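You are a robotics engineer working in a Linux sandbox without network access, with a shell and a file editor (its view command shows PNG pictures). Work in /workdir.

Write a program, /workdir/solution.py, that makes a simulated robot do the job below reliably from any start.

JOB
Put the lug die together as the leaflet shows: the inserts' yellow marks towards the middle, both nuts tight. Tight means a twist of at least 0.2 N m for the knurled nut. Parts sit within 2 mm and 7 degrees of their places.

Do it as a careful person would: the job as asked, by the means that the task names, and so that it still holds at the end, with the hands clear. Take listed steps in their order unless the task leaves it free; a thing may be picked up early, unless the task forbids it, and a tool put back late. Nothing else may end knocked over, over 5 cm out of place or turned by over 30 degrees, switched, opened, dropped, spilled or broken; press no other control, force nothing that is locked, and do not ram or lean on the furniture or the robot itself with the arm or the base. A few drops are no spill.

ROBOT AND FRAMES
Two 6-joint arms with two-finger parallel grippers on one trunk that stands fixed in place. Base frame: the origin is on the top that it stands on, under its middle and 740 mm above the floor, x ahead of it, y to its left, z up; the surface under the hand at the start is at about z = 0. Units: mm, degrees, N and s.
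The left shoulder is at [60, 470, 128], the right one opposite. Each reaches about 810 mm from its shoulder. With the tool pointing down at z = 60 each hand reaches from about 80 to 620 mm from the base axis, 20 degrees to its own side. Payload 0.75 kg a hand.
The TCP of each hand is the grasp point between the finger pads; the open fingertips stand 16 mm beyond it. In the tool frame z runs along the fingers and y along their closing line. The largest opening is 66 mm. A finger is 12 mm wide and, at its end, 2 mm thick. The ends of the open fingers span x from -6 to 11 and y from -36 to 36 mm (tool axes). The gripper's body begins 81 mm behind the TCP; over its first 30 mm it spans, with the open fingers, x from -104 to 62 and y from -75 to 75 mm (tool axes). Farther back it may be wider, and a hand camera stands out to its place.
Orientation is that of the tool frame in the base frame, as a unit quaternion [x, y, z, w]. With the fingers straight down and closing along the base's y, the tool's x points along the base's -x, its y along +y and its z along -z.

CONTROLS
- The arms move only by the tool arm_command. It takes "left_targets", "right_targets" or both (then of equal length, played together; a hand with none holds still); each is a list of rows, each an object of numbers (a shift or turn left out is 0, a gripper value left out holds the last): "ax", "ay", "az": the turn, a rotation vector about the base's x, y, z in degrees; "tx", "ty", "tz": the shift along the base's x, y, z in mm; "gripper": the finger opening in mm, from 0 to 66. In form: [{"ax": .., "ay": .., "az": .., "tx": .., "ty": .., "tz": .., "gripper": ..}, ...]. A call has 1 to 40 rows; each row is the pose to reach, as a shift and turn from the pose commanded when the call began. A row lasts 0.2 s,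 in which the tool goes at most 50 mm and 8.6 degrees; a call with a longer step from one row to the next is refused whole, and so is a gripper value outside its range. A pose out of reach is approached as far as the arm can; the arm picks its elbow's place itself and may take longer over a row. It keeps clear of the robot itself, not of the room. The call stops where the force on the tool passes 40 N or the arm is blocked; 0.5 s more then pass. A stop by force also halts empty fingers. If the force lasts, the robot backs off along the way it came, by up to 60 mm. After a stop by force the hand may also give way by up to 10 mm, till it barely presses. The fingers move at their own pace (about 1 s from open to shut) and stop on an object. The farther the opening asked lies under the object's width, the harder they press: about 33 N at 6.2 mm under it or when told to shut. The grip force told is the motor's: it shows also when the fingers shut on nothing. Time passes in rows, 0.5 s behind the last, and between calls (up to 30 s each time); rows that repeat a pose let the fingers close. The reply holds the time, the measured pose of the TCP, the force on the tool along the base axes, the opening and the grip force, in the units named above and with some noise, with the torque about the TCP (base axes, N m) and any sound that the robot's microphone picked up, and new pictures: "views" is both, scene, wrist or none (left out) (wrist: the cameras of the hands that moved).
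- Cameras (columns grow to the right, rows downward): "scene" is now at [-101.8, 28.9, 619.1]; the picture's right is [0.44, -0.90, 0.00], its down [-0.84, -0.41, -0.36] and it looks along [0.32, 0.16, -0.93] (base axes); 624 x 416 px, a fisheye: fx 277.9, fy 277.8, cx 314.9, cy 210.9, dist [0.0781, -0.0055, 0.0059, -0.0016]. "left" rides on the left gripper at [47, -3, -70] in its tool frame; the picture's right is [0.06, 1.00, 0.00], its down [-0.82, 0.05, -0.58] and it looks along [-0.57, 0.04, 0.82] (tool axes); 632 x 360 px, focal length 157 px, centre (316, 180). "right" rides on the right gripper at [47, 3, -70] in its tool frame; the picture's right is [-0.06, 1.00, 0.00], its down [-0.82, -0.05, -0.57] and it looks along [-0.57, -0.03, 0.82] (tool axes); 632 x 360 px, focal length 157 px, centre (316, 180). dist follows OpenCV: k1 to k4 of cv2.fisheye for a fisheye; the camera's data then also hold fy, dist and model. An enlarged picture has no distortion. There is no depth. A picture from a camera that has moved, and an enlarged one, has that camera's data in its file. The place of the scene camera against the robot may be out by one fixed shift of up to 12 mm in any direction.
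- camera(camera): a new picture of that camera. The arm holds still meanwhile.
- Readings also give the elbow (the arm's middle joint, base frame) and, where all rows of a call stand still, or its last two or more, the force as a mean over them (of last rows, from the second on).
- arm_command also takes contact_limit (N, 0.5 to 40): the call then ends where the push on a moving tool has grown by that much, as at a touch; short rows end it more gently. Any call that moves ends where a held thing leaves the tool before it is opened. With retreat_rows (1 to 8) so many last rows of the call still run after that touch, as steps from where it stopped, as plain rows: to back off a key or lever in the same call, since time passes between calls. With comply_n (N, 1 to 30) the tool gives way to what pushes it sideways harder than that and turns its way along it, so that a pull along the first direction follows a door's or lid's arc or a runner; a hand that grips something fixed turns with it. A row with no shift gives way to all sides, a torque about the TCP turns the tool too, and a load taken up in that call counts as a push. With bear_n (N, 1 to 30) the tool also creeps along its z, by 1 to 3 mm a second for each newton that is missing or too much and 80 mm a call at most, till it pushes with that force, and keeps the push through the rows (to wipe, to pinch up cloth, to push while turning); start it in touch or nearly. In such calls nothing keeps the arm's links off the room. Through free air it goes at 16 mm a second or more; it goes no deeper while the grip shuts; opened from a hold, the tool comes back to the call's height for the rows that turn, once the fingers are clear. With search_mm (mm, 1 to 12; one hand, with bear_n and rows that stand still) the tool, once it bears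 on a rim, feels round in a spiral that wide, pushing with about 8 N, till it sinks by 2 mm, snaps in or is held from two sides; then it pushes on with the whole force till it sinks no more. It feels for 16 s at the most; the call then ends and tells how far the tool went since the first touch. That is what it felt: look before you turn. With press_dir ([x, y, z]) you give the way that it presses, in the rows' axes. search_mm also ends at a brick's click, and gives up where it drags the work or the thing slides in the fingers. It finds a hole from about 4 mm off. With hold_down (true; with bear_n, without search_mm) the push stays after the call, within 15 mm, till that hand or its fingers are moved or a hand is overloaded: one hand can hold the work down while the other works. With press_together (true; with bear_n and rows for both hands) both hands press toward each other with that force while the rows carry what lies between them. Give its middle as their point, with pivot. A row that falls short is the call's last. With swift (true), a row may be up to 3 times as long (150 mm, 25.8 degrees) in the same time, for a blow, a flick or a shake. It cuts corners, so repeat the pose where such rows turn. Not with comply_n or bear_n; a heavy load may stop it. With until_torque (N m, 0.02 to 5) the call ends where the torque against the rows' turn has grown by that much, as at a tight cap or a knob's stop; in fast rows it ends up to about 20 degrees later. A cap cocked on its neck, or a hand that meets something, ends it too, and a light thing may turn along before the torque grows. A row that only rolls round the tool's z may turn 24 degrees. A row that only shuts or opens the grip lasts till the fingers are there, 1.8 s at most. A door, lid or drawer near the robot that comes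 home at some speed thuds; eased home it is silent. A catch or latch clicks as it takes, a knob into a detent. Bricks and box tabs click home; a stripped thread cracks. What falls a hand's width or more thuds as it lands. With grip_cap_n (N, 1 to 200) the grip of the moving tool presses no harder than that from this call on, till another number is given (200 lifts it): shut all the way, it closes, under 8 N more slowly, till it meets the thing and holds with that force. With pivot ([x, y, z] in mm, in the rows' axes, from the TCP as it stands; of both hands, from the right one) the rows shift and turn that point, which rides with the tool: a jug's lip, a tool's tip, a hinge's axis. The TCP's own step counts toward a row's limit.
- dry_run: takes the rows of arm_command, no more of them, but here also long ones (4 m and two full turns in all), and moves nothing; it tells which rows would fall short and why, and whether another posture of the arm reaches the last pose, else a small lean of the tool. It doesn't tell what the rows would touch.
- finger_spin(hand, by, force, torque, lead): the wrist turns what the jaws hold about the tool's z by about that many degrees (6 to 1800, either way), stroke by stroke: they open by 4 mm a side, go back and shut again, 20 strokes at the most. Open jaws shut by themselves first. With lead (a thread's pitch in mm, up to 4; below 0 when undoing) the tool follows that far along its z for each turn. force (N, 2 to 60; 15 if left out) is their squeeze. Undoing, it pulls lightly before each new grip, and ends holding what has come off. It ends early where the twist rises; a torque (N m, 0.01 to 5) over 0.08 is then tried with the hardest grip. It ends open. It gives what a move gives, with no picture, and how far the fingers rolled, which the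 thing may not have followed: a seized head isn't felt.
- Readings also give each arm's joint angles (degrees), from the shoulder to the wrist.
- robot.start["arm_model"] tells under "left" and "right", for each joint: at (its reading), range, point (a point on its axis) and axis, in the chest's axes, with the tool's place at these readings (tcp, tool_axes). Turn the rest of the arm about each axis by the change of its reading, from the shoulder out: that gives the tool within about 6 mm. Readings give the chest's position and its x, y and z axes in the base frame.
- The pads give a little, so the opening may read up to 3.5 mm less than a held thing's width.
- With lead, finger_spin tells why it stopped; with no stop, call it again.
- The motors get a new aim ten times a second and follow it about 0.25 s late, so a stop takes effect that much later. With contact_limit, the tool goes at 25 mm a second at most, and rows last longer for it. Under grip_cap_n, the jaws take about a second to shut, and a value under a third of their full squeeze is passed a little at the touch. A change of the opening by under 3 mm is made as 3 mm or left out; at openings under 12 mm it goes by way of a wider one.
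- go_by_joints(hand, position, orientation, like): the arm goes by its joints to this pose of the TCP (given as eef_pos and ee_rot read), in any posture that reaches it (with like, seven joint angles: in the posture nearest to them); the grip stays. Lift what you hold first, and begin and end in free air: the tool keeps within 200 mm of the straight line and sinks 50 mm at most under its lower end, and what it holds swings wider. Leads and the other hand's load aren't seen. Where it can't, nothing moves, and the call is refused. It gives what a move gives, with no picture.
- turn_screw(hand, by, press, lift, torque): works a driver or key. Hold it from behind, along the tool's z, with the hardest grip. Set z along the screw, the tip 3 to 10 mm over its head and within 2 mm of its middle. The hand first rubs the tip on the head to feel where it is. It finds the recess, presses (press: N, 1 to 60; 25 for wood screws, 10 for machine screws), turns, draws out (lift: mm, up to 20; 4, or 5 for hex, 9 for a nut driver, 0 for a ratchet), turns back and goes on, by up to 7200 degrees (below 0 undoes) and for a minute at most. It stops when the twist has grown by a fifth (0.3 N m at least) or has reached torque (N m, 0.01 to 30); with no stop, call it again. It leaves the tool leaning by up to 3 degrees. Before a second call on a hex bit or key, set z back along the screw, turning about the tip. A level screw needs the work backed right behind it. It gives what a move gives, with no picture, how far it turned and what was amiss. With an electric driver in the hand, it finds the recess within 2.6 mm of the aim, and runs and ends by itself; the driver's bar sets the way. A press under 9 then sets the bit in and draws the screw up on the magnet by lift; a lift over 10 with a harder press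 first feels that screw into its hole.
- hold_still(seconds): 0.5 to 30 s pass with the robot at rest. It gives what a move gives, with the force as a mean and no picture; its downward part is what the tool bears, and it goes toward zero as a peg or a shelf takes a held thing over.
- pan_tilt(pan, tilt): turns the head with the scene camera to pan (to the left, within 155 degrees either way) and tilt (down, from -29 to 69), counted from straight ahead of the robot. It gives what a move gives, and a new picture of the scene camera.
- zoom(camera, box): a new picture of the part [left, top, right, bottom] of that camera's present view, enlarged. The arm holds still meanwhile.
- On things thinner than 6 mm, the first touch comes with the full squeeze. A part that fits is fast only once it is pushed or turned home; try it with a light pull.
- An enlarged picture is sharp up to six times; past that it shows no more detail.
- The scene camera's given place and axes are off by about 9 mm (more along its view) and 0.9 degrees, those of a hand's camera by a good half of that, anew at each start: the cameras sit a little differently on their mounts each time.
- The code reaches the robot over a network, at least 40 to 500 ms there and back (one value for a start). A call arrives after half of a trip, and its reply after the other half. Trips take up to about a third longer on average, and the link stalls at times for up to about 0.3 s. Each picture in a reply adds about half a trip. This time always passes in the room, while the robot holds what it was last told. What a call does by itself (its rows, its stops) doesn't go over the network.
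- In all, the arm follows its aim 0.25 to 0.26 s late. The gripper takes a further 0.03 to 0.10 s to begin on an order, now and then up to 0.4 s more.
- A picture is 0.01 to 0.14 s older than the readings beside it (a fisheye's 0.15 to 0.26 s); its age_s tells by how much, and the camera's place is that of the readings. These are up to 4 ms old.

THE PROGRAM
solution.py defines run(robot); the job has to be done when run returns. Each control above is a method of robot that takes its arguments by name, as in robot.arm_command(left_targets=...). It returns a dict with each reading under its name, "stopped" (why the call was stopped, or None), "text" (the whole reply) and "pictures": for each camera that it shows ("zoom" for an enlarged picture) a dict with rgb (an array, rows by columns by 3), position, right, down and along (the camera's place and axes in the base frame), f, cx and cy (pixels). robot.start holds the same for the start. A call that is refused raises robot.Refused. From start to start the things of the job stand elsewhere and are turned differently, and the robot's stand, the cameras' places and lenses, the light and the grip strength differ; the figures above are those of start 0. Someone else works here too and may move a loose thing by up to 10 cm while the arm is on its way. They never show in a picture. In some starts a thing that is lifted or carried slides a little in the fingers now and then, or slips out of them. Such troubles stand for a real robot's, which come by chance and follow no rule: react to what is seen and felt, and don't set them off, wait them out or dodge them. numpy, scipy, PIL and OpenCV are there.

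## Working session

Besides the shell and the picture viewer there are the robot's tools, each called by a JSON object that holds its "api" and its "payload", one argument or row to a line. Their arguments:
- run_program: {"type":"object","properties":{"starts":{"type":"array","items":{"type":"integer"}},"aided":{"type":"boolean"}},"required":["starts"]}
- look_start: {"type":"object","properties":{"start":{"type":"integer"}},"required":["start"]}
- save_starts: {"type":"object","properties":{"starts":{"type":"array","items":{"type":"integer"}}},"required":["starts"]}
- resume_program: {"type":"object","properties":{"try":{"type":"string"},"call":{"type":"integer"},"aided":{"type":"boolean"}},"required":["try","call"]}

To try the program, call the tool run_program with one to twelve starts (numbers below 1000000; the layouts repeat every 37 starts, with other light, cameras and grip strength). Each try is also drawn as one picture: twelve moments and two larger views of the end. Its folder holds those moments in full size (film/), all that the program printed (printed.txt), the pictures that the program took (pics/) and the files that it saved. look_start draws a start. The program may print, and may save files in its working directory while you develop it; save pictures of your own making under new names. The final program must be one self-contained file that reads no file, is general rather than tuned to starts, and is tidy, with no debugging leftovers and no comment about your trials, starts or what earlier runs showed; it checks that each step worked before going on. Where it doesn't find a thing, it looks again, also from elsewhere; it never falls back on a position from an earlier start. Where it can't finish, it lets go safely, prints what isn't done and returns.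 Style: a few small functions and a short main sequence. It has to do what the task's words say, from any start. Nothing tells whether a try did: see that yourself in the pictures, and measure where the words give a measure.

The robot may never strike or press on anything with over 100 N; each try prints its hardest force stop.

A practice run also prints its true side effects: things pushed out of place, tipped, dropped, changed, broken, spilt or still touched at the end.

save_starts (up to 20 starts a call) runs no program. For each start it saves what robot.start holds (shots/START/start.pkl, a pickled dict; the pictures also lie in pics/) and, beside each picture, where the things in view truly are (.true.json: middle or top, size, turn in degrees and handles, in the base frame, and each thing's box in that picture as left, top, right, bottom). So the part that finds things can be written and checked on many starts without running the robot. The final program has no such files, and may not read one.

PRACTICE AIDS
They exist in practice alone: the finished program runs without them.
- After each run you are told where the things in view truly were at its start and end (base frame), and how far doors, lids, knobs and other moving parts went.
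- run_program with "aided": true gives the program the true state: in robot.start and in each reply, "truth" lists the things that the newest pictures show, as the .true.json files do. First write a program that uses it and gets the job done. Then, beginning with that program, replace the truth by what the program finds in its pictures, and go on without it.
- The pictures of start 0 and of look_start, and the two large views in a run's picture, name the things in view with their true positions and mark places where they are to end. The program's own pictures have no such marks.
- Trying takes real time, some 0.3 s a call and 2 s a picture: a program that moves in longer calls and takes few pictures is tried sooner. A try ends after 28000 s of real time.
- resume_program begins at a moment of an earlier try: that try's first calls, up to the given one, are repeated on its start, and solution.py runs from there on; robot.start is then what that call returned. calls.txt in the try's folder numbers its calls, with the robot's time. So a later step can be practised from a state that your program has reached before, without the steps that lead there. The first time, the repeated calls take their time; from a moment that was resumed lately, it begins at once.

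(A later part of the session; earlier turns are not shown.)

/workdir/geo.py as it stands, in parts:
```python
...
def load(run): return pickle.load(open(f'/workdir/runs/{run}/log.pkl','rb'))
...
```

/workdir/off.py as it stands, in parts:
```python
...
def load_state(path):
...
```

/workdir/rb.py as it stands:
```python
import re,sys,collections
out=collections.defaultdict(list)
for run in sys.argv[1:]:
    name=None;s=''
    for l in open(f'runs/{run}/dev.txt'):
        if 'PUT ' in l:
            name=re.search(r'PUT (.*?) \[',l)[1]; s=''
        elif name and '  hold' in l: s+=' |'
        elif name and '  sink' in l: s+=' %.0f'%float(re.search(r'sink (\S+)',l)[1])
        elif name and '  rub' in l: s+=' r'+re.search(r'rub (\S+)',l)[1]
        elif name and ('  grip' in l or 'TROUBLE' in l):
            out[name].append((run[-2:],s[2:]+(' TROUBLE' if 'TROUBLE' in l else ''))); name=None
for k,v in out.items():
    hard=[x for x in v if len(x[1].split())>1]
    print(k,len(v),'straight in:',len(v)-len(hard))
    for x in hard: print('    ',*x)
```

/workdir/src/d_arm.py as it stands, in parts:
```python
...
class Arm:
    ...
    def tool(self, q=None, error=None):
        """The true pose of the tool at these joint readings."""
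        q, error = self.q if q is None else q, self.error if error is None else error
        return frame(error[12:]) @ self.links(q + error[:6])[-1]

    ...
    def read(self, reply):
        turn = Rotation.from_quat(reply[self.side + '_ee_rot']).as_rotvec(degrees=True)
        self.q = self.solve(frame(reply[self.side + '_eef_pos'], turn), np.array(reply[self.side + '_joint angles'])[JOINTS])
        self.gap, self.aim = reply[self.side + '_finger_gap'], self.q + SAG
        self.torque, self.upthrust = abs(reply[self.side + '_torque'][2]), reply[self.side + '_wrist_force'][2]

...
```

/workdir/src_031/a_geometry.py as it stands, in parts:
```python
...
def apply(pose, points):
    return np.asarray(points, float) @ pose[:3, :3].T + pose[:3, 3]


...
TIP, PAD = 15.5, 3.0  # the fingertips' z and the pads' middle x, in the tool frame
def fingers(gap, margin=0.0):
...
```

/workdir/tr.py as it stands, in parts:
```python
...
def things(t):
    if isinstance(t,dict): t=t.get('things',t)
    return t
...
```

{"api": "run_program", "payload": {
  "starts": [41,48,50,51,52,53,54,55,75,81,82,84],
  "aided": true
}}

```text
start 41: the program ran to its end; ended at 1882 s after 1202 calls; force stops 0; side effects: none; picture: runs/033_start41/film.png
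truly, at the start (base frame, mm): die base middle [220.0, 13.0, 43.0], turned -81.0 degrees; spacer rail middle [306.0, 216.0, 17.0], turned 59.0 degrees; spacer rail middle [248.0, 359.0, 17.0], turned -153.0 degrees; ejector plate middle [349.0, 81.0, 5.0], turned 171.0 degrees; ejector pin middle [176.0, -263.0, 32.0], turned -73.0 degrees; ejector pin middle [186.0, -294.0, 32.0], turned -73.0 degrees; ejector pin middle [196.0, -326.0, 32.0], turned -73.0 degrees; return spring middle [281.0, -136.0, 12.0], turned -18.0 degrees; holder plate middle [413.0, 386.0, 7.0], turned 22.0 degrees; runner block middle [228.0, 270.0, 8.0], turned 119.0 degrees; cavity insert middle [178.0, 166.0, 8.0], turned -68.0 degrees; cavity insert middle [542.0, 289.0, 8.0], turned 141.0 degrees; sprue cone middle [309.0, -82.0, 15.0], turned 121.0 degrees; washer middle [298.0, -238.0, 15.0], turned -103.0 degrees; washer middle [287.0, -286.0, 15.0], turned -103.0 degrees; knurled nut middle [64.0, -64.0, 11.0], turned 117.0 degrees
truly, at the end (base frame, mm): die base middle [220.0, 13.0, 43.0], turned -81.0 degrees; spacer rail middle [209.0, 75.0, 35.0], turned 99.0 degrees; spacer rail middle [230.0, -49.0, 35.0], turned -81.0 degrees; ejector plate middle [220.0, 13.0, 23.0], turned 99.0 degrees; ejector pin middle [203.0, 37.0, 47.0], turned -20.0 degrees; ejector pin middle [228.0, 40.0, 47.0], turned 54.0 degrees; ejector pin middle [211.0, -15.0, 47.0], turned -22.0 degrees; ejector pin middle [237.0, -11.0, 47.0], turned -81.0 degrees; return spring middle [213.0, 54.0, 40.0], turned -165.0 degrees; holder plate middle [220.0, 13.0, 59.0], turned -81.0 degrees; runner block middle [220.0, 13.0, 67.0], turned 99.0 degrees; cavity insert middle [215.0, 39.0, 67.0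], turned -81.0 degrees; cavity insert middle [224.0, -14.0, 67.0], turned 99.0 degrees; core pin middle [220.0, -14.0, 75.0], turned -66.0 degrees; core pin middle [219.0, 40.0, 75.0], turned 39.0 degrees; sprue cone middle [220.0, 13.0, 80.0], turned 115.0 degrees

start 48: the program ran to its end; ended at 2198 s after 1293 calls; force stops 0; side effects: none; picture: runs/033_start48/film.png
truly, at the start (base frame, mm): die base middle [244.0, 35.0, 43.0], turned -98.0 degrees; spacer rail middle [434.0, 254.0, 17.0], turned -170.0 degrees; spacer rail middle [211.0, 293.0, 17.0], turned -23.0 degrees; ejector plate middle [344.0, 248.0, 5.0], turned -63.0 degrees; ejector pin middle [279.0, -215.0, 32.0], turned -89.0 degrees; ejector pin middle [280.0, -248.0, 32.0], turned -89.0 degrees; ejector pin middle [280.0, -281.0, 32.0], turned -89.0 degrees; ejector pin middle [281.0, -314.0, 32.0], turned -89.0 degrees; return spring middle [363.0, -169.0, 12.0], turned 178.0 degrees; holder plate middle [404.0, -49.0, 7.0], turned -65.0 degrees; runner block middle [514.0, 324.0, 8.0], turned 13.0 degrees; cavity insert middle [191.0, 173.0, 8.0], turned 125.0 degrees; cavity insert middle [259.0, -122.0, 8.0], turned 146.0 degrees; sprue cone middle [437.0, -176.0, 15.0], turned -146.0 degrees; washer middle [370.0, -244.0, 15.0], turned -94.0 degrees; washer middle [367.0, -294.0, 15.0], turned -94.0 degrees
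truly, at the end (base frame, mm): die base middle [244.0, 35.0, 43.0], turned -98.0 degrees; spacer rail middle [252.0, 97.0, 35.0], turned 83.0 degrees; spacer rail middle [236.0, -28.0, 35.0], turned 83.0 degrees; ejector plate middle [243.0, 34.0, 23.0], turned -98.0 degrees; ejector pin middle [234.0, 63.0, 47.0], turned -23.0 degrees; ejector pin middle [227.0, 10.0, 47.0], turned -7.0 degrees; ejector pin middle [260.0, 59.0, 47.0], turned -83.0 degrees; ejector pin middle [253.0, 6.0, 47.0], turned -81.0 degrees; holder plate middle [244.0, 35.0, 59.0], turned -98.0 degrees; runner block middle [244.0, 36.0, 67.0], turned -98.0 degrees; cavity insert middle [240.0, 8.0, 67.0], turned 82.0 degrees; cavity insert middle [248.0, 61.0, 67.0], turned -98.0 degrees; core pin middle [236.0, 8.0, 75.0], turned -26.0 degrees; core pin middle [252.0, 60.0, 75.0], turned -142.0 degrees; sprue cone middle [245.0, 36.0, 80.0], turned -126.0 degrees; washer middle [252.0, 97.0, 67.0], turned -112.0 degrees

start 50: the program ran to its end; ended at 2972 s after 1943 calls; force stops 0; side effects: none; picture: runs/033_start50/film.png
truly, at the start (base frame, mm): die base middle [232.0, -27.0, 43.0], turned -79.0 degrees; spacer rail middle [260.0, 186.0, 17.0], turned 112.0 degrees; spacer rail middle [213.0, 414.0, 17.0], turned 177.0 degrees; ejector plate middle [365.0, 236.0, 5.0], turned -7.0 degrees; return spring middle [192.0, 104.0, 12.0], turned -139.0 degrees; holder plate middle [387.0, 39.0, 7.0], turned 2.0 degrees; runner block middle [67.0, 119.0, 8.0], turned 169.0 degrees; cavity insert middle [169.0, 324.0, 8.0], turned 94.0 degrees; cavity insert middle [444.0, 355.0, 8.0], turned 133.0 degrees; sprue cone middle [323.0, -176.0, 15.0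], turned 58.0 degrees; washer middle [346.0, -247.0, 15.0], turned -116.0 degrees; washer middle [324.0, -292.0, 15.0], turned -116.0 degrees; knurled nut middle [445.0, -183.0, 11.0], turned -129.0 degrees; knurled nut middle [291.0, -365.0, 11.0], turned -44.0 degrees; washer rest middle [335.0, -269.0, 8.0], turned -116.0 degrees; pin stand middle [138.0, -249.0, 7.0], turned -76.0 degrees
truly, at the end (base frame, mm): die base middle [232.0, -27.0, 43.0], turned -79.0 degrees; spacer rail middle [220.0, 35.0, 35.0], turned 100.0 degrees; spacer rail middle [244.0, -88.0, 35.0], turned -79.0 degrees; ejector plate middle [232.0, -27.0, 23.0], turned -80.0 degrees; ejector pin middle [249.0, -51.0, 47.0], turned -95.0 degrees; return spring middle [225.0, 13.0, 40.0], turned -101.0 degrees; holder plate middle [232.0, -27.0, 59.0], turned -79.0 degrees; runner block middle [234.0, -39.0, 67.0], turned 102.0 degrees; cavity insert middle [169.0, 324.0, 8.0], turned 94.0 degrees; cavity insert middle [130.0, 1.0, 8.0], turned 90.0 degrees; core pin middle [107.0, -210.0, 17.0], turned -79.0 degrees; core pin middle [114.0, -242.0, 17.0], turned -79.0 degrees; sprue cone middle [323.0, -176.0, 15.0], turned 58.0 degrees; washer middle [346.0, -247.0, 15.0], turned -116.0 degrees; washer middle [324.0, -292.0, 15.0], turned -116.0 degrees; knurled nut middle [445.0, -183.0, 11.0], turned -129.0 degrees

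  File "solution.py", line 1397, in g
    o = f(*a, **k)
  File "solution.py", line 1122, in put_in
    raise Trouble(f'the {seat.name} does not go in')
<run_path>.Trouble: the insert does not go in

start 51: the program ran to its end; ended at 2070 s after 1431 calls; force stops 0; side effects: none; picture: runs/033_start51/film.png
truly, at the start (base frame, mm): die base middle [256.0, 0.0, 43.0], turned -90.0 degrees; spacer rail middle [366.0, 53.0, 17.0], turned 25.0 degrees; spacer rail middle [66.0, 234.0, 17.0], turned -78.0 degrees; ejector plate middle [255.0, 336.0, 5.0], turned -118.0 degrees; ejector pin middle [227.0, -188.0, 32.0], turned -102.0 degrees; ejector pin middle [220.0, -220.0, 32.0], turned -102.0 degrees; ejector pin middle [213.0, -252.0, 32.0], turned -102.0 degrees; ejector pin middle [206.0, -285.0, 32.0], turned -102.0 degrees; return spring middle [495.0, -272.0, 12.0], turned -73.0 degrees; holder plate middle [399.0, -73.0, 7.0], turned -96.0 degrees; runner block middle [394.0, 219.0, 8.0], turned 16.0 degrees; cavity insert middle [288.0, 214.0, 8.0], turned -89.0 degrees; cavity insert middle [371.0, 146.0, 8.0], turned 69.0 degrees; core pin middle [188.0, -179.0, 17.0], turned -102.0 degrees; core pin middle [181.0, -212.0, 17.0], turned -102.0 degrees; sprue cone middle [159.0, -50.0, 15.0], turned 63.0 degrees
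truly, at the end (base frame, mm): die base middle [256.0, 0.0, 43.0], turned -90.0 degrees; spacer rail middle [256.0, 63.0, 35.0], turned 90.0 degrees; spacer rail middle [257.0, -63.0, 35.0], turned 90.0 degrees; ejector plate middle [256.0, 0.0, 23.0], turned -90.0 degrees; ejector pin middle [243.0, 26.0, 47.0], turned -118.0 degrees; ejector pin middle [269.0, 26.0, 47.0], turned -90.0 degrees; ejector pin middle [244.0, -27.0, 47.0], turned -20.0 degrees; ejector pin middle [270.0, -27.0, 47.0], turned -117.0 degrees; holder plate middle [257.0, 0.0, 59.0], turned -90.0 degrees; runner block middle [257.0, -1.0, 67.0], turned -90.0 degrees; cavity insert middle [257.0, 25.0, 67.0], turned -91.0 degrees; cavity insert middle [257.0, -28.0, 67.0], turned 90.0 degrees; core pin middle [261.0, 25.0, 75.0], turned -44.0 degrees; core pin middle [252.0, -27.0, 75.0], turned -105.0 degrees; sprue cone middle [257.0, -1.0, 80.0], turned 78.0 degrees; washer middle [256.0, 63.0, 67.0], turned 1.0 degrees

start 52: the program ran to its end; ended at 3414 s after 1933 calls; force stops 0; side effects: none; picture: runs/033_start52/film.png
truly, at the start (base frame, mm): die base middle [206.0, -17.0, 43.0], turned -79.0 degrees; spacer rail middle [-21.0, 139.0, 17.0], turned 149.0 degrees; spacer rail middle [349.0, 365.0, 17.0], turned 168.0 degrees; ejector plate middle [368.0, 10.0, 5.0], turned -174.0 degrees; return spring middle [300.0, -87.0, 12.0], turned 91.0 degrees; return spring middle [183.0, -153.0, 12.0], turned 101.0 degrees; holder plate middle [409.0, 272.0, 7.0], turned 3.0 degrees; runner block middle [196.0, 255.0, 8.0], turned -180.0 degrees; cavity insert middle [135.0, 145.0, 8.0], turned 142.0 degrees; cavity insert middle [301.0, 143.0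, 8.0], turned -135.0 degrees; sprue cone middle [230.0, -162.0, 15.0], turned -129.0 degrees; washer middle [259.0, -289.0, 15.0], turned -86.0 degrees; washer middle [263.0, -339.0, 15.0], turned -86.0 degrees; knurled nut middle [348.0, -186.0, 11.0], turned -59.0 degrees; knurled nut middle [42.0, -97.0, 11.0], turned -175.0 degrees; die leaflet middle [535.0, 0.0, 133.0], turned -90.0 degrees
truly, at the end (base frame, mm): die base middle [206.0, -18.0, 43.0], turned -79.0 degrees; spacer rail middle [217.0, -79.0, 35.0], turned 101.0 degrees; spacer rail middle [194.0, 44.0, 35.0], turned 101.0 degrees; ejector plate middle [206.0, -18.0, 23.0], turned -80.0 degrees; ejector pin middle [188.0, 6.0, 47.0], turned -94.0 degrees; ejector pin middle [214.0, 11.0, 47.0], turned 175.0 degrees; ejector pin middle [197.0, -47.0, 47.0], turned -20.0 degrees; ejector pin middle [223.0, -42.0, 47.0], turned -155.0 degrees; return spring middle [198.0, 23.0, 40.0], turned -55.0 degrees; return spring middle [213.0, -58.0, 40.0], turned 129.0 degrees; holder plate middle [205.0, -18.0, 59.0], turned -79.0 degrees; runner block middle [206.0, -18.0, 67.0], turned -80.0 degrees; cavity insert middle [210.0, -45.0, 67.0], turned 101.0 degrees; cavity insert middle [201.0, 9.0, 67.0], turned -79.0 degrees; core pin middle [205.0, -46.0, 75.0], turned -110.0 degrees; core pin middle [205.0, 10.0, 75.0], turned -111.0 degrees

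start 53: the program ran to its end; ended at 1240 s after 872 calls; force stops 1, the hardest at 40 N; side effects: none; picture: runs/033_start53/film.png
truly, at the start (base frame, mm): die base middle [256.0, 0.0, 43.0], turned -90.0 degrees; spacer rail middle [377.0, 180.0, 17.0], turned -141.0 degrees; spacer rail middle [336.0, 288.0, 17.0], turned -166.0 degrees; ejector plate middle [350.0, 62.0, 5.0], turned 94.0 degrees; return spring middle [377.0, -177.0, 12.0], turned 104.0 degrees; return spring middle [248.0, 143.0, 12.0], turned -143.0 degrees; holder plate middle [426.0, -19.0, 7.0], turned 91.0 degrees; runner block middle [218.0, 279.0, 8.0], turned -114.0 degrees; cavity insert middle [176.0, 12.0, 8.0], turned -19.0 degrees; cavity insert middle [159.0, 347.0, 8.0], turned -163.0 degrees; sprue cone middle [365.0, -118.0, 15.0], turned -57.0 degrees; washer middle [354.0, -271.0, 15.0], turned -68.0 degrees; washer middle [373.0, -317.0, 15.0], turned -68.0 degrees; knurled nut middle [210.0, -362.0, 11.0], turned 106.0 degrees; knurled nut middle [312.0, -407.0, 11.0], turned 101.0 degrees; die leaflet middle [575.0, -38.0, 133.0], turned -91.0 degrees
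truly, at the end (base frame, mm): die base middle [256.0, -1.0, 43.0], turned -90.0 degrees; spacer rail middle [256.0, -64.0, 35.0], turned 90.0 degrees; spacer rail middle [256.0, 62.0, 35.0], turned 90.0 degrees; ejector plate middle [256.0, -1.0, 23.0], turned 90.0 degrees; return spring middle [255.0, -42.0, 40.0], turned -21.0 degrees; return spring middle [255.0, 40.0, 40.0], turned 3.0 degrees; holder plate middle [256.0, -1.0, 59.0], turned 90.0 degrees; runner block middle [256.0, 2.0, 67.0], turned -91.0 degrees; cavity insert middle [255.0, -27.0, 67.0], turned 90.0 degrees; cavity insert middle [159.0, 347.0, 8.0], turned -163.0 degrees; sprue cone middle [365.0, -118.0, 15.0], turned -57.0 degrees; washer middle [354.0, -271.0, 15.0], turned -68.0 degrees; washer middle [373.0, -317.0, 15.0], turned -68.0 degrees; knurled nut middle [210.0, -362.0, 11.0], turned 106.0 degrees; knurled nut middle [312.0, -407.0, 11.0], turned 101.0 degrees; washer rest middle [364.0, -294.0, 8.0], turned -68.0 degrees
e 1397, in g
    o = f(*a, **k)
  File "solution.py", line 1073, in pick
    raise Trouble(f'the fingers do not get round the {part.name}')
<run_path>.Trouble: the fingers do not get round the insert

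start 54: the program ran to its end; ended at 1935 s after 1189 calls; force stops 0; side effects: none; picture: runs/033_start54/film.png
truly, at the start (base frame, mm): die base middle [222.0, 39.0, 43.0], turned -90.0 degrees; spacer rail middle [330.0, 99.0, 17.0], turned 95.0 degrees; spacer rail middle [177.0, 375.0, 17.0], turned -90.0 degrees; ejector plate middle [260.0, 226.0, 5.0], turned 58.0 degrees; ejector pin middle [103.0, -319.0, 32.0], turned -93.0 degrees; return spring middle [346.0, 147.0, 12.0], turned -11.0 degrees; holder plate middle [335.0, -37.0, 7.0], turned -90.0 degrees; runner block middle [127.0, 142.0, 8.0], turned -168.0 degrees; cavity insert middle [39.0, 281.0, 8.0], turned 24.0 degrees; cavity insert middle [448.0, 309.0, 8.0], turned 91.0 degrees; washer middle [279.0, -246.0, 15.0], turned -88.0 degrees; washer middle [281.0, -296.0, 15.0], turned -88.0 degrees; knurled nut middle [402.0, 45.0, 11.0], turned -56.0 degrees; knurled nut middle [402.0, -5.0, 11.0], turned -166.0 degrees; die leaflet middle [535.0, 0.0, 133.0], turned -90.0 degrees; washer rest middle [280.0, -271.0, 8.0], turned -88.0 degrees
truly, at the end (base frame, mm): die base middle [222.0, 38.0, 43.0], turned -90.0 degrees; spacer rail middle [222.0, 100.0, 35.0], turned 89.0 degrees; spacer rail middle [222.0, -26.0, 35.0], turned 90.0 degrees; ejector plate middle [222.0, 37.0, 23.0], turned 90.0 degrees; ejector pin middle [209.0, 64.0, 47.0], turned -120.0 degrees; ejector pin middle [235.0, 64.0, 47.0], turned 120.0 degrees; ejector pin middle [209.0, 10.0, 47.0], turned -45.0 degrees; ejector pin middle [235.0, 11.0, 47.0], turned -135.0 degrees; return spring middle [222.0, 78.0, 40.0], turned 118.0 degrees; holder plate middle [222.0, 37.0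, 59.0], turned -90.0 degrees; runner block middle [222.0, 38.0, 67.0], turned 90.0 degrees; cavity insert middle [222.0, 64.0, 67.0], turned -91.0 degrees; cavity insert middle [222.0, 10.0, 67.0], turned 90.0 degrees; core pin middle [218.0, 10.0, 75.0], turned -75.0 degrees; core pin middle [226.0, 63.0, 75.0], turned -16.0 degrees; sprue cone middle [222.0, 38.0, 80.0], turned -59.0 degrees

start 55: the program ran to its end; ended at 4129 s after 2546 calls; force stops 0; side effects: none; picture: runs/033_start55/film.png
truly, at the start (base frame, mm): die base middle [217.0, 16.0, 43.0], turned -80.0 degrees; spacer rail middle [263.0, -150.0, 17.0], turned 63.0 degrees; spacer rail middle [206.0, 316.0, 17.0], turned -4.0 degrees; ejector plate middle [293.0, 202.0, 5.0], turned 104.0 degrees; ejector pin middle [270.0, -340.0, 32.0], turned -85.0 degrees; return spring middle [134.0, -193.0, 12.0], turned -105.0 degrees; return spring middle [64.0, -169.0, 12.0], turned -95.0 degrees; holder plate middle [358.0, -55.0, 7.0], turned -89.0 degrees; runner block middle [444.0, -20.0, 8.0], turned 19.0 degrees; cavity insert middle [20.0, 163.0, 8.0], turned -144.0 degrees; cavity insert middle [385.0, 81.0, 8.0], turned 13.0 degrees; sprue cone middle [434.0, -165.0, 15.0], turned 5.0 degrees; washer middle [358.0, -192.0, 15.0], turned -105.0 degrees; washer middle [345.0, -240.0, 15.0], turned -105.0 degrees; knurled nut middle [443.0, -110.0, 11.0], turned 47.0 degrees; knurled nut middle [445.0, -249.0, 11.0], turned -100.0 degrees
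truly, at the end (base frame, mm): die base middle [217.0, 15.0, 43.0], turned -80.0 degrees; spacer rail middle [228.0, -47.0, 35.0], turned 99.0 degrees; spacer rail middle [207.0, 77.0, 35.0], turned -81.0 degrees; ejector plate middle [218.0, 15.0, 23.0], turned 100.0 degrees; ejector pin middle [226.0, 43.0, 47.0], turned -35.0 degrees; ejector pin middle [200.0, 39.0, 47.0], turned -5.0 degrees; holder plate middle [218.0, 15.0, 59.0], turned -80.0 degrees; runner block middle [218.0, 14.0, 67.0], turned 100.0 degrees; cavity insert middle [222.0, -12.0, 67.0], turned 99.0 degrees; cavity insert middle [213.0, 41.0, 67.0], turned -80.0 degrees; core pin middle [217.0, 42.0, 75.0], turned -95.0 degrees; knurled nut middle [207.0, 77.0, 79.0], turned 38.0 degrees; knurled nut middle [228.0, -47.0, 86.0], turned -90.0 degrees; pin stand middle [243.0, -298.0, 7.0], turned -86.0 degrees; washer rest middle [349.0, -218.0, 8.0], turned -103.0 degrees; thumb nut middle [231.0, -665.0, 7.0], turned -90.0 degrees
rip, first, last)
    ~~~~~~~~^^^^^^^^^^^^^^^^^^^^^^^^^^^^^
  File "solution.py", line 1332, in run_down
    raise Trouble('the nut does not get tight')
<run_path>.Trouble: the nut does not get tight

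start 75: the program ran to its end; ended at 2518 s after 1741 calls; force stops 0; side effects: none; picture: runs/033_start75/film.png
truly, at the start (base frame, mm): die base middle [283.0, 34.0, 43.0], turned -87.0 degrees; spacer rail middle [352.0, 225.0, 17.0], turned -77.0 degrees; spacer rail middle [151.0, 138.0, 17.0], turned -108.0 degrees; ejector plate middle [188.0, 332.0, 5.0], turned 22.0 degrees; return spring middle [33.0, -272.0, 12.0], turned 67.0 degrees; return spring middle [342.0, -160.0, 12.0], turned -45.0 degrees; holder plate middle [406.0, -55.0, 7.0], turned -91.0 degrees; runner block middle [419.0, 76.0, 8.0], turned 26.0 degrees; cavity insert middle [255.0, 200.0, 8.0], turned -170.0 degrees; cavity insert middle [434.0, 371.0, 8.0], turned 106.0 degrees; sprue cone middle [344.0, -225.0, 15.0], turned 145.0 degrees; washer middle [238.0, -256.0, 15.0], turned -90.0 degrees; washer middle [238.0, -306.0, 15.0], turned -90.0 degrees; knurled nut middle [223.0, -169.0, 11.0], turned -108.0 degrees; knurled nut middle [362.0, -384.0, 11.0], turned -75.0 degrees; die leaflet middle [561.0, -7.0, 133.0], turned -89.0 degrees
truly, at the end (base frame, mm): die base middle [283.0, 33.0, 43.0], turned -87.0 degrees; spacer rail middle [287.0, -30.0, 35.0], turned -87.0 degrees; spacer rail middle [280.0, 96.0, 35.0], turned -87.0 degrees; ejector plate middle [283.0, 33.0, 23.0], turned 92.0 degrees; ejector pin middle [269.0, 58.0, 47.0], turned -125.0 degrees; ejector pin middle [272.0, 6.0, 47.0], turned 168.0 degrees; ejector pin middle [295.0, 59.0, 47.0], turned -162.0 degrees; ejector pin middle [298.0, 7.0, 47.0], turned -87.0 degrees; return spring middle [286.0, -7.0, 40.0], turned -180.0 degrees; holder plate middle [283.0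, 33.0, 59.0], turned -87.0 degrees; runner block middle [284.0, 32.0, 67.0], turned -87.0 degrees; cavity insert middle [282.0, 58.0, 67.0], turned -87.0 degrees; cavity insert middle [285.0, 6.0, 67.0], turned 93.0 degrees; core pin middle [281.0, 6.0, 75.0], turned -133.0 degrees; core pin middle [286.0, 58.0, 75.0], turned -74.0 degrees; sprue cone middle [284.0, 32.0, 80.0], turned 112.0 degrees

start 81: the program ran to its end; ended at 2050 s after 1422 calls; force stops 0; side effects: none; picture: runs/033_start81/film.png
truly, at the start (base frame, mm): die base middle [206.0, -53.0, 43.0], turned 2.0 degrees; spacer rail middle [248.0, 224.0, 17.0], turned -82.0 degrees; spacer rail middle [239.0, 46.0, 17.0], turned -54.0 degrees; ejector plate middle [327.0, 279.0, 5.0], turned -82.0 degrees; ejector pin middle [258.0, -189.0, 32.0], turned -83.0 degrees; ejector pin middle [262.0, -222.0, 32.0], turned -83.0 degrees; ejector pin middle [266.0, -255.0, 32.0], turned -83.0 degrees; ejector pin middle [270.0, -287.0, 32.0], turned -83.0 degrees; return spring middle [239.0, 117.0, 12.0], turned 87.0 degrees; holder plate middle [392.0, -42.0, 7.0], turned 90.0 degrees; runner block middle [232.0, 272.0, 8.0], turned -90.0 degrees; cavity insert middle [421.0, 288.0, 8.0], turned -80.0 degrees; cavity insert middle [516.0, 315.0, 8.0], turned -174.0 degrees; core pin middle [218.0, -194.0, 17.0], turned -83.0 degrees; core pin middle [222.0, -227.0, 17.0], turned -83.0 degrees; washer middle [379.0, -174.0, 15.0], turned -120.0 degrees
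truly, at the end (base frame, mm): die base middle [206.0, -53.0, 43.0], turned 2.0 degrees; spacer rail middle [144.0, -55.0, 35.0], turned 2.0 degrees; spacer rail middle [270.0, -51.0, 35.0], turned 2.0 degrees; ejector plate middle [207.0, -53.0, 23.0], turned -179.0 degrees; ejector pin middle [233.0, -39.0, 47.0], turned -14.0 degrees; ejector pin middle [233.0, -65.0, 47.0], turned -88.0 degrees; ejector pin middle [180.0, -40.0, 47.0], turned -104.0 degrees; ejector pin middle [180.0, -66.0, 47.0], turned -179.0 degrees; return spring middle [165.0, -54.0, 40.0], turned 24.0 degrees; return spring middle [247.0, -52.0, 40.0], turned 112.0 degrees; holder plate middle [206.0, -52.0, 59.0], turned 2.0 degrees; runner block middle [206.0, -53.0, 67.0], turned -178.0 degrees; cavity insert middle [180.0, -54.0, 67.0], turned 2.0 degrees; cavity insert middle [234.0, -52.0, 67.0], turned -179.0 degrees; core pin middle [179.0, -49.0, 75.0], turned -134.0 degrees; core pin middle [234.0, -56.0, 75.0], turned -118.0 degrees

start 82: the program ran to its end; ended at 1949 s after 1341 calls; force stops 0; side effects: none; picture: runs/033_start82/film.png
truly, at the start (base frame, mm): die base middle [117.0, -27.0, 43.0], turned -82.0 degrees; spacer rail middle [-23.0, 300.0, 17.0], turned -52.0 degrees; spacer rail middle [235.0, 139.0, 17.0], turned 106.0 degrees; ejector plate middle [267.0, 310.0, 5.0], turned -143.0 degrees; holder plate middle [268.0, -44.0, 7.0], turned 85.0 degrees; runner block middle [219.0, 89.0, 8.0], turned -95.0 degrees; cavity insert middle [299.0, 128.0, 8.0], turned 11.0 degrees; cavity insert middle [284.0, 427.0, 8.0], turned -18.0 degrees; washer middle [211.0, -171.0, 15.0], turned -68.0 degrees; washer middle [229.0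, -217.0, 15.0], turned -68.0 degrees; knurled nut middle [296.0, -178.0, 11.0], turned 122.0 degrees; knurled nut middle [299.0, -274.0, 11.0], turned -77.0 degrees; washer rest middle [220.0, -194.0, 8.0], turned -68.0 degrees; door plate middle [316.0, -696.0, 15.0], turned -90.0 degrees; cam middle [244.0, -696.0, 15.0], turned 0.0 degrees; pin stand middle [85.0, -258.0, 7.0], turned -91.0 degrees
truly, at the end (base frame, mm): die base middle [117.0, -27.0, 43.0], turned -82.0 degrees; spacer rail middle [125.0, -90.0, 35.0], turned 98.0 degrees; spacer rail middle [108.0, 36.0, 35.0], turned 98.0 degrees; ejector plate middle [116.0, -27.0, 23.0], turned 98.0 degrees; ejector pin middle [126.0, 1.0, 47.0], turned 173.0 degrees; ejector pin middle [100.0, -3.0, 47.0], turned -111.0 degrees; ejector pin middle [107.0, -55.0, 47.0], turned -38.0 degrees; ejector pin middle [133.0, -52.0, 47.0], turned -128.0 degrees; holder plate middle [117.0, -27.0, 59.0], turned 98.0 degrees; runner block middle [117.0, -27.0, 67.0], turned -83.0 degrees; cavity insert middle [120.0, -53.0, 67.0], turned 97.0 degrees; cavity insert middle [113.0, -1.0, 67.0], turned -82.0 degrees; core pin middle [116.0, -54.0, 75.0], turned -97.0 degrees; core pin middle [117.0, -1.0, 75.0], turned -97.0 degrees; sprue cone middle [117.0, -28.0, 80.0], turned -52.0 degrees; knurled nut middle [108.0, 36.0, 79.0], turned 142.0 degrees

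start 84: the program ran to its end; ended at 2002 s after 1220 calls; force stops 0; side effects: none; picture: runs/033_start84/film.png
truly, at the start (base frame, mm): die base middle [290.0, -24.0, 43.0], turned -92.0 degrees; spacer rail middle [21.0, 211.0, 17.0], turned 26.0 degrees; spacer rail middle [361.0, 322.0, 17.0], turned -9.0 degrees; ejector plate middle [464.0, 359.0, 5.0], turned 164.0 degrees; ejector pin middle [278.0, -178.0, 32.0], turned -102.0 degrees; ejector pin middle [271.0, -210.0, 32.0], turned -102.0 degrees; ejector pin middle [264.0, -242.0, 32.0], turned -102.0 degrees; ejector pin middle [257.0, -274.0, 32.0], turned -102.0 degrees; return spring middle [278.0, -388.0, 12.0], turned 118.0 degrees; return spring middle [404.0, -184.0, 12.0], turned 104.0 degrees; holder plate middle [411.0, -34.0, 7.0], turned -106.0 degrees; runner block middle [270.0, 116.0, 8.0], turned 29.0 degrees; cavity insert middle [425.0, 188.0, 8.0], turned -80.0 degrees; cavity insert middle [358.0, 178.0, 8.0], turned 32.0 degrees; core pin middle [239.0, -169.0, 17.0], turned -102.0 degrees; core pin middle [232.0, -201.0, 17.0], turned -102.0 degrees
truly, at the end (base frame, mm): die base middle [290.0, -24.0, 43.0], turned -92.0 degrees; spacer rail middle [288.0, -87.0, 35.0], turned -91.0 degrees; spacer rail middle [292.0, 39.0, 35.0], turned -92.0 degrees; ejector plate middle [291.0, -24.0, 23.0], turned 89.0 degrees; ejector pin middle [278.0, 3.0, 47.0], turned -121.0 degrees; ejector pin middle [304.0, 2.0, 47.0], turned -93.0 degrees; ejector pin middle [277.0, -50.0, 47.0], turned -31.0 degrees; ejector pin middle [303.0, -51.0, 47.0], turned -121.0 degrees; return spring middle [292.0, 17.0, 40.0], turned -31.0 degrees; return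 spring middle [289.0, -64.0, 40.0], turned -22.0 degrees; holder plate middle [290.0, -24.0, 59.0], turned -92.0 degrees; runner block middle [290.0, -23.0, 67.0], turned 88.0 degrees; cavity insert middle [291.0, 3.0, 67.0], turned -92.0 degrees; cavity insert middle [289.0, -50.0, 67.0], turned 87.0 degrees; core pin middle [285.0, -49.0, 75.0], turned -92.0 degrees; core pin middle [295.0, 3.0, 75.0], turned -137.0 degrees
```

```bash
cd /workdir; cp -r src src_033; R="033_start41 033_start48 033_start50 033_start51 033_start52 033_start53 033_start54 033_start55 033_start75 033_start81 033_start82 033_start84"; for r in $R; do echo "== $r: $(grep -E 'TROUBLE|!!|NOT SEATED|PUTDOWN' runs/$r/dev.txt | grep -v 'torque grew' | cut -c1-90 | sed 's/TROUBLE//; s/Trouble//' | tr '\n' ';' | cut -c1-700)"; echo "   $(grep WRING runs/$r/dev.txt | awk '{printf $3" "}' | cut -c1-200)"; done; python3 rb.py $R | cut -c1-200
```

```text
== 033_start41: 
   0.45 0.48 0.43 0.43 
== 033_start48: [674] PUTDOWN;[976] NOT SEATED;
   0.38 0.37 0.32 0.31 
== 033_start50: [106]  fill  the rail is not where it was ;[139]   !! arm_command stopped in row 6 (left hand): the held thing left the tool; the com;[139]  fill  the left arm was stopped: stopped in row 6 (left hand): the hel;[249] PUTDOWN;[1138]  fill  the die base is not where it was ;[1162]  fill  the die base is not where it was ;[1444]  fill  the die base is not where it was ;[1468]  fill  the die base is not where it was ;[1919]  fill  the insert does not go in ;[1919] PUTDOWN;
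   
== 033_start51: 
   0.26 0.29 0.34 0.36 
== 033_start52: [492]  fill  the ejector pin does not go in ;[651]  fill  the ejector pin does not go in ;[994]  fill  the runner block is not where it was ;[1051] NOT SEATED;[1058] NOT SEATED;[1062] NOT SEATED;[1794]  tighten  the nut does not get tight ;
   0.23 0.27 0.20 0.27 0.29 0.23 0.15 0.11 0.19 0.20 0.25 0.18 0.32 0.26 0.11 0.33 0.24 0.13 0.33 0.39 
== 033_start53: [548]   !! arm_command stopped in row 33 (right hand): the force on the tool passed its li;[548]  fill  the right arm was stopped: stopped in row 33 (right hand): the ;[724]  fill  the fingers do not get round the insert ;[764]  fill  the fingers do not get round the insert ;[804]  fill  the fingers do not get round the insert ;[835]  fill  the insert cannot be brought to the die ;[869]  fill  the fingers do not get round the insert ;
   
== 033_start54: 
   0.29 0.37 0.26 0.28 
== 033_start55: [917]  fill  the insert does not go in ;[935] PUTDOWN;[1286]  fill  a pose is out of reach ;[1304] PUTDOWN;[1814]  tighten  the nut does not get tight ;[1985]  tighten  the nut does not get tight ;[2169]  tighten  the nut does not get tight ;[2357]  tighten  the nut does not get tight ;[2543]  tighten  the nut does not get tight ;
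   0.19 0.18 0.18 0.14 0.29 0.14 0.21 0.26 0.24 0.09 0.12 0.12 0.14 0.22 0.12 0.11 0.21 0.12 0.10 0.14 0.12 0.15 0.13 0.15 0.20 0.13 0.11 0.22 0.20 0.11 0.21 0.21 0.22 0.17 0.19 0.11 0.12 0.25 0.13 0.10 
== 033_start75: [1285] NOT SEATED;[1584]  tighten  the nut does not get tight ;
   0.21 0.27 0.22 0.24 0.21 0.23 0.26 0.23 0.25 0.23 0.27 0.30 0.26 0.48 0.30 
== 033_start81: [1355]  tighten  the nut does not get tight ;
   0.32 0.25 0.29 0.21 0.28 0.26 0.14 0.38 0.32 0.23 0.23 0.19 0.21 0.24 0.24 0.24 0.24 0.26 0.24 0.24 0.28 0.28 
== 033_start82: 
   0.50 0.49 0.20 0.24 0.29 0.18 0.23 0.15 0.33 0.36 
== 033_start84: 
   0.28 0.34 0.41 0.43 
rail 24 straight in: 11
     41  51 r4 51 r6 3
     48  49 r4 2
     48  49 r4 1
     50  49 r4 49 r6 1
     50  49 r4 1
     52  50 r4 2
     52  49 r4 2
     53  49 r4 2
     53  70 r4 50 r6 2
     54  69 r4 50 r6 2
     55  50 r4 2
     81  48 r4 1
     82  50 r4 8 r6 2
ejector plate 12 straight in: 10
     50  34 r4 1
     53  31 r4 -0
ejector pin 50 straight in: 42
     48  9 | 9 | 10 | 9 | 2
     51  8 | 7 | 8 | 2
     52  5 | 5 | 4 | 4 | 11 | 5 | 6 | 12 TROUBLE
     52  5 | 5 | 12 | 5 | 11 | 4 | 5 | 11 TROUBLE
     52  4 | 5 | 5 | 5 | 3
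     75  8 | 9 | 9 | 8 | 9 | 9 | 9 | 2
     81  8 | 8 | 8 | 1
     82  7 | 7 | 7 | 2
spring 24 straight in: 24
holder plate 12 straight in: 1
     41  15 r4 15 r6 14 r8 0
     48  14 r4 14 r6 0
     50  16 r4 2
     51  15 r4 15 r6 14 r8 0
     52  34 r4 15 r6 2
     53  15 r4 15 r6 14 r8 1
     54  16 r4 16 r6 16 r8 2
     55  16 r4 2
     75  33 r4 14 r6 14 r8 13 r4 -1
     82  14 r4 0
     84  15 r4 11 r6 1
runner block 12 straight in: 12
insert 28 straight in: 12
     41  6 r2 1
     50  18 r2 17 r3 17 r3 16 | 17 r2 16 r3 16 r3 16 | 18 r2 17 r3 17 r3 17 | 17 r2 16 r3 16 r3 16 | 18 r2 17 r3 17 r3 17 | 17 r2 17 r3 17 r3 17 | 18 r2 18 r3 18 r3 17 | TROUBLE
     50  17 r2 16 r3 16 r3 16 | 16 r2 15 r3 15 r3 15 | 17 r2 16 r3 16 r3 16 | 15 r2 15 r3 15 r3 15 | 16 r2 16 r3 16 r3 15 | TROUBLE
     50  17 r2 16 r3 16 r3 17 | 16 r2 16 r3 16 r3 16 | 17 r2 16 r3 16 r3 16 | 15 r2 15 r3 15 r3 15 | 16 r2 15 r3 15 r3 15 | 16 r2 16 r3 15 r3 15 | 17 r2 17 r3 17 r3 17 | 14 r2 14 r3 14 r3 14 TROUBLE
     51  17 r2 13 r3 13 r3 13 | 6 r2 2
     51  16 r2 16 r3 16 r3 16 | 16 r2 13 r3 13 r3 13 | 1
     52  17 r2 16 r3 15 r3 16 | 1
     53  16 r2 14 r3 1
     55  14 r2 14 r3 14 r3 13 | 13 r2 13 r3 14 r3 14 | 17 r2 17 r3 15 r3 14 | 13 r2 14 r3 14 r3 14 | 13 r2 13 r3 13 r3 13 | 13 r2 13 r3 13 r3 13 | 18 r2 15 r3 14 r3 14 | 13 r2 13 r3 13 r3 13 TROUBLE
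     55  14 r2 1
     55  16 r2 16 r3 16 r3 15 | 16 r2 16 r3 15 r3 15 | 16 r2 16 r3 15 r3 14 | 17 r2 16 r3 16 r3 15 | 16 r2 15 r3 14 r3 14 | 15 r2 14 r3 13 r3 14 | 14 r2 8 r3 7 r3 6 | TROUBLE
     75  15 r2 -0
     75  15 r2 16 r3 15 r3 15 | 16 r2 16 r3 16 r3 16 | 16 r2 15 r3 15 r3 15 | 16 r2 16 r3 16 r3 15 | 16 r2 15 r3 12 r3 12 | 13 r2 13 r3 12 r3 12 | 13 r2 12 r3 12 r3 12 | 1
     82  6 r2 1
     82  14 r2 12 r3 -1
     84  13 r2 13 r3 13 r3 13 | 0
sprue cone 10 straight in: 8
     41  10 | 2
     75  11 | 11 | 2
core pin 20 straight in: 15
     51  11 | 11 | 11 | 11 | 11 | 2
     75  9 | 1
     75  10 | 2
     82  10 | 2
     84  11 | 2
washer 20 straight in: 20
nut 20 straight in: 18
     41  4 r4 4 r6 3
     81  10 r4 -0
```

```bash
cd /workdir
cat > nx.py <<'EOF'
from tr import *
run=sys.argv[1]; L=pickle.load(open(f'runs/{run}/log.pkl','rb')); byn={x[0]:x for x in L}
cell=load_state(sorted(glob.glob(f'runs/{run}/state*.pkl'))[-1])[0]
W=[(int(m[1]),int(m[2])) for m in re.finditer(r'\[(\d+)\]   WRING \S+ in (\d+)',open(f'runs/{run}/dev.txt').read())]
for n,c in W[int(sys.argv[2]):int(sys.argv[3])]:
    side='left' if 'left_targets' in byn[n][2] else 'right'; arm=cell.arms[side=='right']
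    o=byn[n-c][3]; arm.read(o); T0=arm.tool(); q0=arm.q[5]
    nut=[t for t in things(o.get('truth',[])) if t['name']=='knurled nut' and norm(np.array(t['centre'][:2])-T0[:2,3])<25]
    s=f'{n} {side[0]} g{o[side+"_gripper_force"]:.0f} j5 {q0:.0f} tip {apply(T0,(0,0,TIP)).round(1)} gap {o[side+"_finger_gap"]} T0 {o[side+"_torque"][2]} F {(T0[:3,:3].T@o[side+"_wrist_force"]).round()} nut {[t["yaw"] for t in nut]}'
    for k in range(n-c+1,n+1):
        o=byn[k][3]; arm.read(o); d=apply(inv(T0),arm.tool()[:3,3])
        s+=f' | {abs(arm.q[5]-q0):.1f} ({d[0]:.1f},{d[1]:.1f}) {o[side+"_finger_gap"]} T{o[side+"_torque"][2]:.2f}'
    print(s,[t['yaw'] for t in things(o.get('truth',[])) if t['name']=='knurled nut' and norm(np.array(t['centre'][:2])-T0[:2,3])<25])
EOF
python3 nx.py 033_start55 0 10; python3 nx.py 033_start41 0 4; python3 nx.py 033_start75 0 6;  python3 nx.py 033_start82 0 10
```

```text
1726 l g28 j5 160 tip [208.7  74.   82. ] gap 26.6 T0 0.02 F [-2.  0. -7.] nut [36.0] | 3.6 (0.6,-0.2) 26.6 T0.14 | 8.1 (1.0,0.0) 26.3 T0.06 | 11.8 (1.7,0.4) 25.6 T0.03 | 15.1 (1.8,0.5) 25.6 T0.19 [36.0]
1735 l g28 j5 161 tip [209.2  74.1  81.3] gap 26.6 T0 -0.04 F [ 1. -2. -8.] nut [36.0] | 3.0 (0.5,0.0) 26.6 T0.18 | 7.2 (1.2,0.5) 26.3 T0.10 | 11.7 (2.4,1.0) 25.6 T0.01 [36.0]
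1743 l g28 j5 160 tip [209.   74.4  81.4] gap 26.6 T0 -0.01 F [-1.  1. -6.] nut [36.0] | 3.3 (0.6,0.2) 26.6 T0.18 | 7.1 (1.2,0.3) 26.3 T0.07 | 11.7 (1.9,0.5) 25.6 T-0.01 [36.0]
1751 l g28 j5 160 tip [208.9  74.3  81.3] gap 26.6 T0 -0.04 F [-2. -0. -7.] nut [36.0] | 3.3 (0.1,-0.1) 26.6 T0.13 | 7.3 (0.9,0.0) 26.3 T0.14 | 11.5 (1.8,0.7) 25.9 T0.02 [36.0]
1769 l g28 j5 160 tip [208.9  74.6  80.4] gap 26.6 T0 0.0 F [ 6. -2. -8.] nut [43.0] | 3.9 (0.9,-0.1) 25.9 T-0.01 | 7.6 (1.7,0.0) 25.6 T0.06 | 10.9 (1.6,0.0) 25.6 T0.23 | 14.9 (1.5,0.0) 25.6 T0.29 [41.0]
1777 l g28 j5 160 tip [208.9  74.8  81.2] gap 26.6 T0 -0.01 F [ 2. -1. -4.] nut [41.0] | 2.9 (0.6,-0.0) 26.3 T0.11 | 7.7 (1.7,0.3) 25.6 T0.04 | 11.1 (1.8,0.4) 25.6 T0.14 [41.0]
1793 l g28 j5 160 tip [209.   74.6  80.2] gap 26.6 T0 -0.03 F [ 2. -2. -8.] nut [39.0] | 3.2 (0.7,-0.1) 26.6 T0.14 | 7.8 (1.0,0.1) 25.9 T-0.04 | 11.4 (1.6,0.2) 25.6 T0.12 | 14.7 (1.4,0.1) 25.6 T0.21 [39.0]
1802 l g28 j5 159 tip [208.9  75.3  80.3] gap 26.6 T0 -0.06 F [-2.  0. -6.] nut [39.0] | 3.1 (0.9,0.1) 26.6 T0.12 | 8.0 (1.3,0.1) 25.9 T-0.05 | 11.0 (1.7,0.0) 25.6 T0.11 | 14.9 (1.8,-0.1) 25.6 T0.26 [39.0]
1811 l g28 j5 159 tip [209.1  75.1  80.2] gap 26.6 T0 -0.04 F [-2.  1. -4.] nut [39.0] | 3.2 (0.5,-0.1) 26.6 T0.15 | 7.4 (0.6,-0.1) 26.3 T0.11 | 11.0 (1.2,0.2) 25.6 T0.13 | 14.5 (1.2,0.0) 25.6 T0.24 [39.0]
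1857 l g27 j5 161 tip [209.   74.4  80.3] gap 26.6 T0 0.0 F [-2. -0. -7.] nut [39.0] | 3.8 (0.6,-0.1) 26.6 T0.03 | 7.9 (1.1,0.0) 25.9 T0.02 | 11.7 (2.1,0.6) 25.6 T0.09 [39.0]
1086 l g32 j5 160 tip [210.7  74.3  80.8] gap 25.5 T0 -0.01 F [-5.  1. -4.] nut [] | 2.4 (0.5,-0.0) 25.5 T0.28 | 5.9 (1.3,-0.1) 25.5 T0.42 | 10.0 (1.8,0.1) 25.8 T0.45 []
1094 l g32 j5 160 tip [210.7  74.5  81.2] gap 25.5 T0 0.01 F [-1. -1. -6.] nut [] | 2.9 (0.5,-0.1) 25.5 T0.31 | 6.1 (1.1,-0.2) 25.5 T0.37 | 10.2 (1.8,0.1) 25.8 T0.48 []
1183 r g32 j5 -160 tip [230.1 -50.1  80.7] gap 26.1 T0 0.02 F [  3.  -1. -12.] nut [] | 2.1 (0.1,-0.1) 26.1 T0.43 | 6.1 (0.9,0.2) 26.4 T0.38 | 10.5 (1.3,0.3) 26.7 T0.33 | 14.8 (1.4,0.4) 26.7 T0.23 []
1194 r g32 j5 -160 tip [229.3 -51.1  81.9] gap 25.8 T0 0.01 F [  2.  -0. -11.] nut [] | 2.4 (0.6,0.0) 26.1 T0.34 | 6.4 (1.3,0.0) 26.4 T0.43 | 10.7 (1.3,0.0) 26.4 T0.36 | 14.7 (1.1,0.0) 26.7 T0.25 []
1494 l g32 j5 160 tip [282.1  91.4  82.2] gap 26.5 T0 -0.01 F [-1. -0. -8.] nut [] | 3.1 (0.4,0.1) 26.5 T0.21 | 7.6 (1.1,0.4) 26.5 T0.03 | 11.9 (2.1,0.8) 25.8 T0.02 []
1505 l g32 j5 160 tip [282.2  90.   82. ] gap 26.5 T0 0.02 F [ 5. -2. -6.] nut [] | 2.8 (0.6,0.1) 26.5 T0.27 | 7.6 (1.6,0.5) 26.2 T0.04 | 11.2 (2.1,1.4) 25.5 T0.11 []
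1516 l g32 j5 160 tip [282.2  90.2  81.8] gap 26.5 T0 0.01 F [ 1. -1. -4.] nut [] | 2.8 (0.6,0.1) 26.5 T0.22 | 7.3 (1.3,0.6) 26.2 T0.08 | 11.6 (2.1,1.0) 25.8 T0.03 []
1524 l g32 j5 160 tip [282.1  90.6  81.8] gap 26.5 T0 -0.08 F [ 1.  0. -6.] nut [] | 3.4 (0.6,0.0) 26.5 T0.24 | 7.4 (1.6,0.4) 26.2 T0.04 | 11.2 (2.2,0.9) 25.8 T0.14 []
1532 l g32 j5 160 tip [282.  91.  82.] gap 26.5 T0 -0.03 F [-1. -1. -6.] nut [] | 3.0 (0.5,-0.0) 26.5 T0.21 | 6.9 (0.9,0.1) 26.5 T0.20 | 11.7 (2.0,0.8) 25.8 T0.02 []
1540 l g32 j5 160 tip [282.3  90.4  81.9] gap 26.5 T0 -0.06 F [ 2. -1. -7.] nut [] | 2.9 (0.6,0.1) 26.5 T0.23 | 7.6 (1.5,0.6) 26.2 T0.05 | 11.3 (2.4,1.0) 25.5 T0.11 []
1161 l g30 j5 160 tip [108.7  33.7  78.9] gap 25.5 T0 0.06 F [ 5. -2. -2.] nut [153.0] | 2.7 (0.0,-0.0) 25.5 T0.34 | 6.1 (0.0,0.1) 25.5 T0.38 | 9.7 (0.1,0.1) 25.5 T0.50 | 13.3 (0.1,0.2) 25.9 T0.48 [143.0]
1171 l g29 j5 160 tip [108.6  34.7  81.3] gap 26.2 T0 0.01 F [ 5. -2. -6.] nut [143.0] | 3.5 (0.3,0.1) 25.5 T0.06 | 7.0 (0.7,-0.0) 25.5 T0.23 | 10.2 (1.2,0.0) 25.5 T0.37 | 13.8 (1.2,0.0) 25.5 T0.49 [142.0]
1260 r g30 j5 -160 tip [124.5 -90.   83.4] gap 26.6 T0 0.03 F [-5.  2. -8.] nut [-67.0] | 3.4 (0.6,0.0) 26.6 T0.20 | 7.6 (1.7,0.5) 26.2 T0.05 | 11.5 (2.4,0.8) 25.5 T0.05 [-67.0]
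1271 r g30 j5 -160 tip [124.1 -90.7  81.8] gap 26.6 T0 0.02 F [  0.  -0. -12.] nut [-67.0] | 3.3 (0.6,-0.2) 26.6 T0.17 | 7.1 (0.7,-0.1) 26.2 T0.24 | 11.6 (1.2,0.1) 25.9 T0.04 | 14.9 (1.9,0.5) 25.5 T0.15 [-67.0]
1280 r g30 j5 -160 tip [124.4 -89.8  81.2] gap 26.6 T0 -0.02 F [-2.  1. -9.] nut [-67.0] | 2.8 (0.5,-0.0) 26.6 T0.29 | 7.6 (1.0,0.2) 26.2 T0.04 | 11.2 (1.4,0.5) 25.5 T0.10 | 15.0 (1.7,0.7) 25.5 T0.19 [-67.0]
1290 r g30 j5 -160 tip [124.1 -90.6  81.1] gap 26.6 T0 0.01 F [ -1.   1. -11.] nut [-67.0] | 2.7 (0.5,0.1) 26.6 T0.16 | 7.2 (1.3,-0.2) 26.2 T0.15 | 11.5 (1.8,0.0) 25.9 T0.05 | 14.9 (2.2,0.7) 25.5 T0.18 [-67.0]
1299 r g30 j5 -159 tip [124.3 -90.2  80.8] gap 26.6 T0 -0.01 F [  1.  -1. -10.] nut [-67.0] | 2.6 (0.5,0.0) 26.6 T0.23 | 6.7 (0.6,0.1) 26.2 T0.20 | 11.4 (1.3,0.0) 25.9 T0.06 | 14.7 (1.4,0.2) 25.5 T0.18 [-67.0]
1307 r g30 j5 -160 tip [124.3 -90.2  80.9] gap 26.6 T0 -0.01 F [ -2.   1. -12.] nut [-67.0] | 3.3 (0.7,-0.0) 26.6 T0.15 | 7.7 (1.4,0.1) 26.2 T0.01 | 11.8 (2.3,0.5) 25.5 T0.03 [-67.0]
1323 r g30 j5 -160 tip [124.2 -90.4  81.5] gap 26.6 T0 0.0 F [  2.  -0. -11.] nut [-62.0] | 3.6 (0.7,0.0) 26.2 T0.08 | 7.2 (1.2,0.2) 25.9 T0.10 | 10.9 (1.1,0.3) 25.5 T0.17 | 14.7 (1.0,0.2) 25.5 T0.33 [-62.0]
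1332 r g30 j5 -160 tip [123.9 -90.9  81.3] gap 26.6 T0 0.01 F [ 1. -1. -9.] nut [-62.0] | 3.3 (0.7,-0.1) 26.2 T0.15 | 7.2 (1.5,-0.0) 25.5 T0.06 | 10.7 (1.6,-0.0) 25.5 T0.21 | 14.3 (1.5,-0.0) 25.5 T0.36 [-62.0]
```

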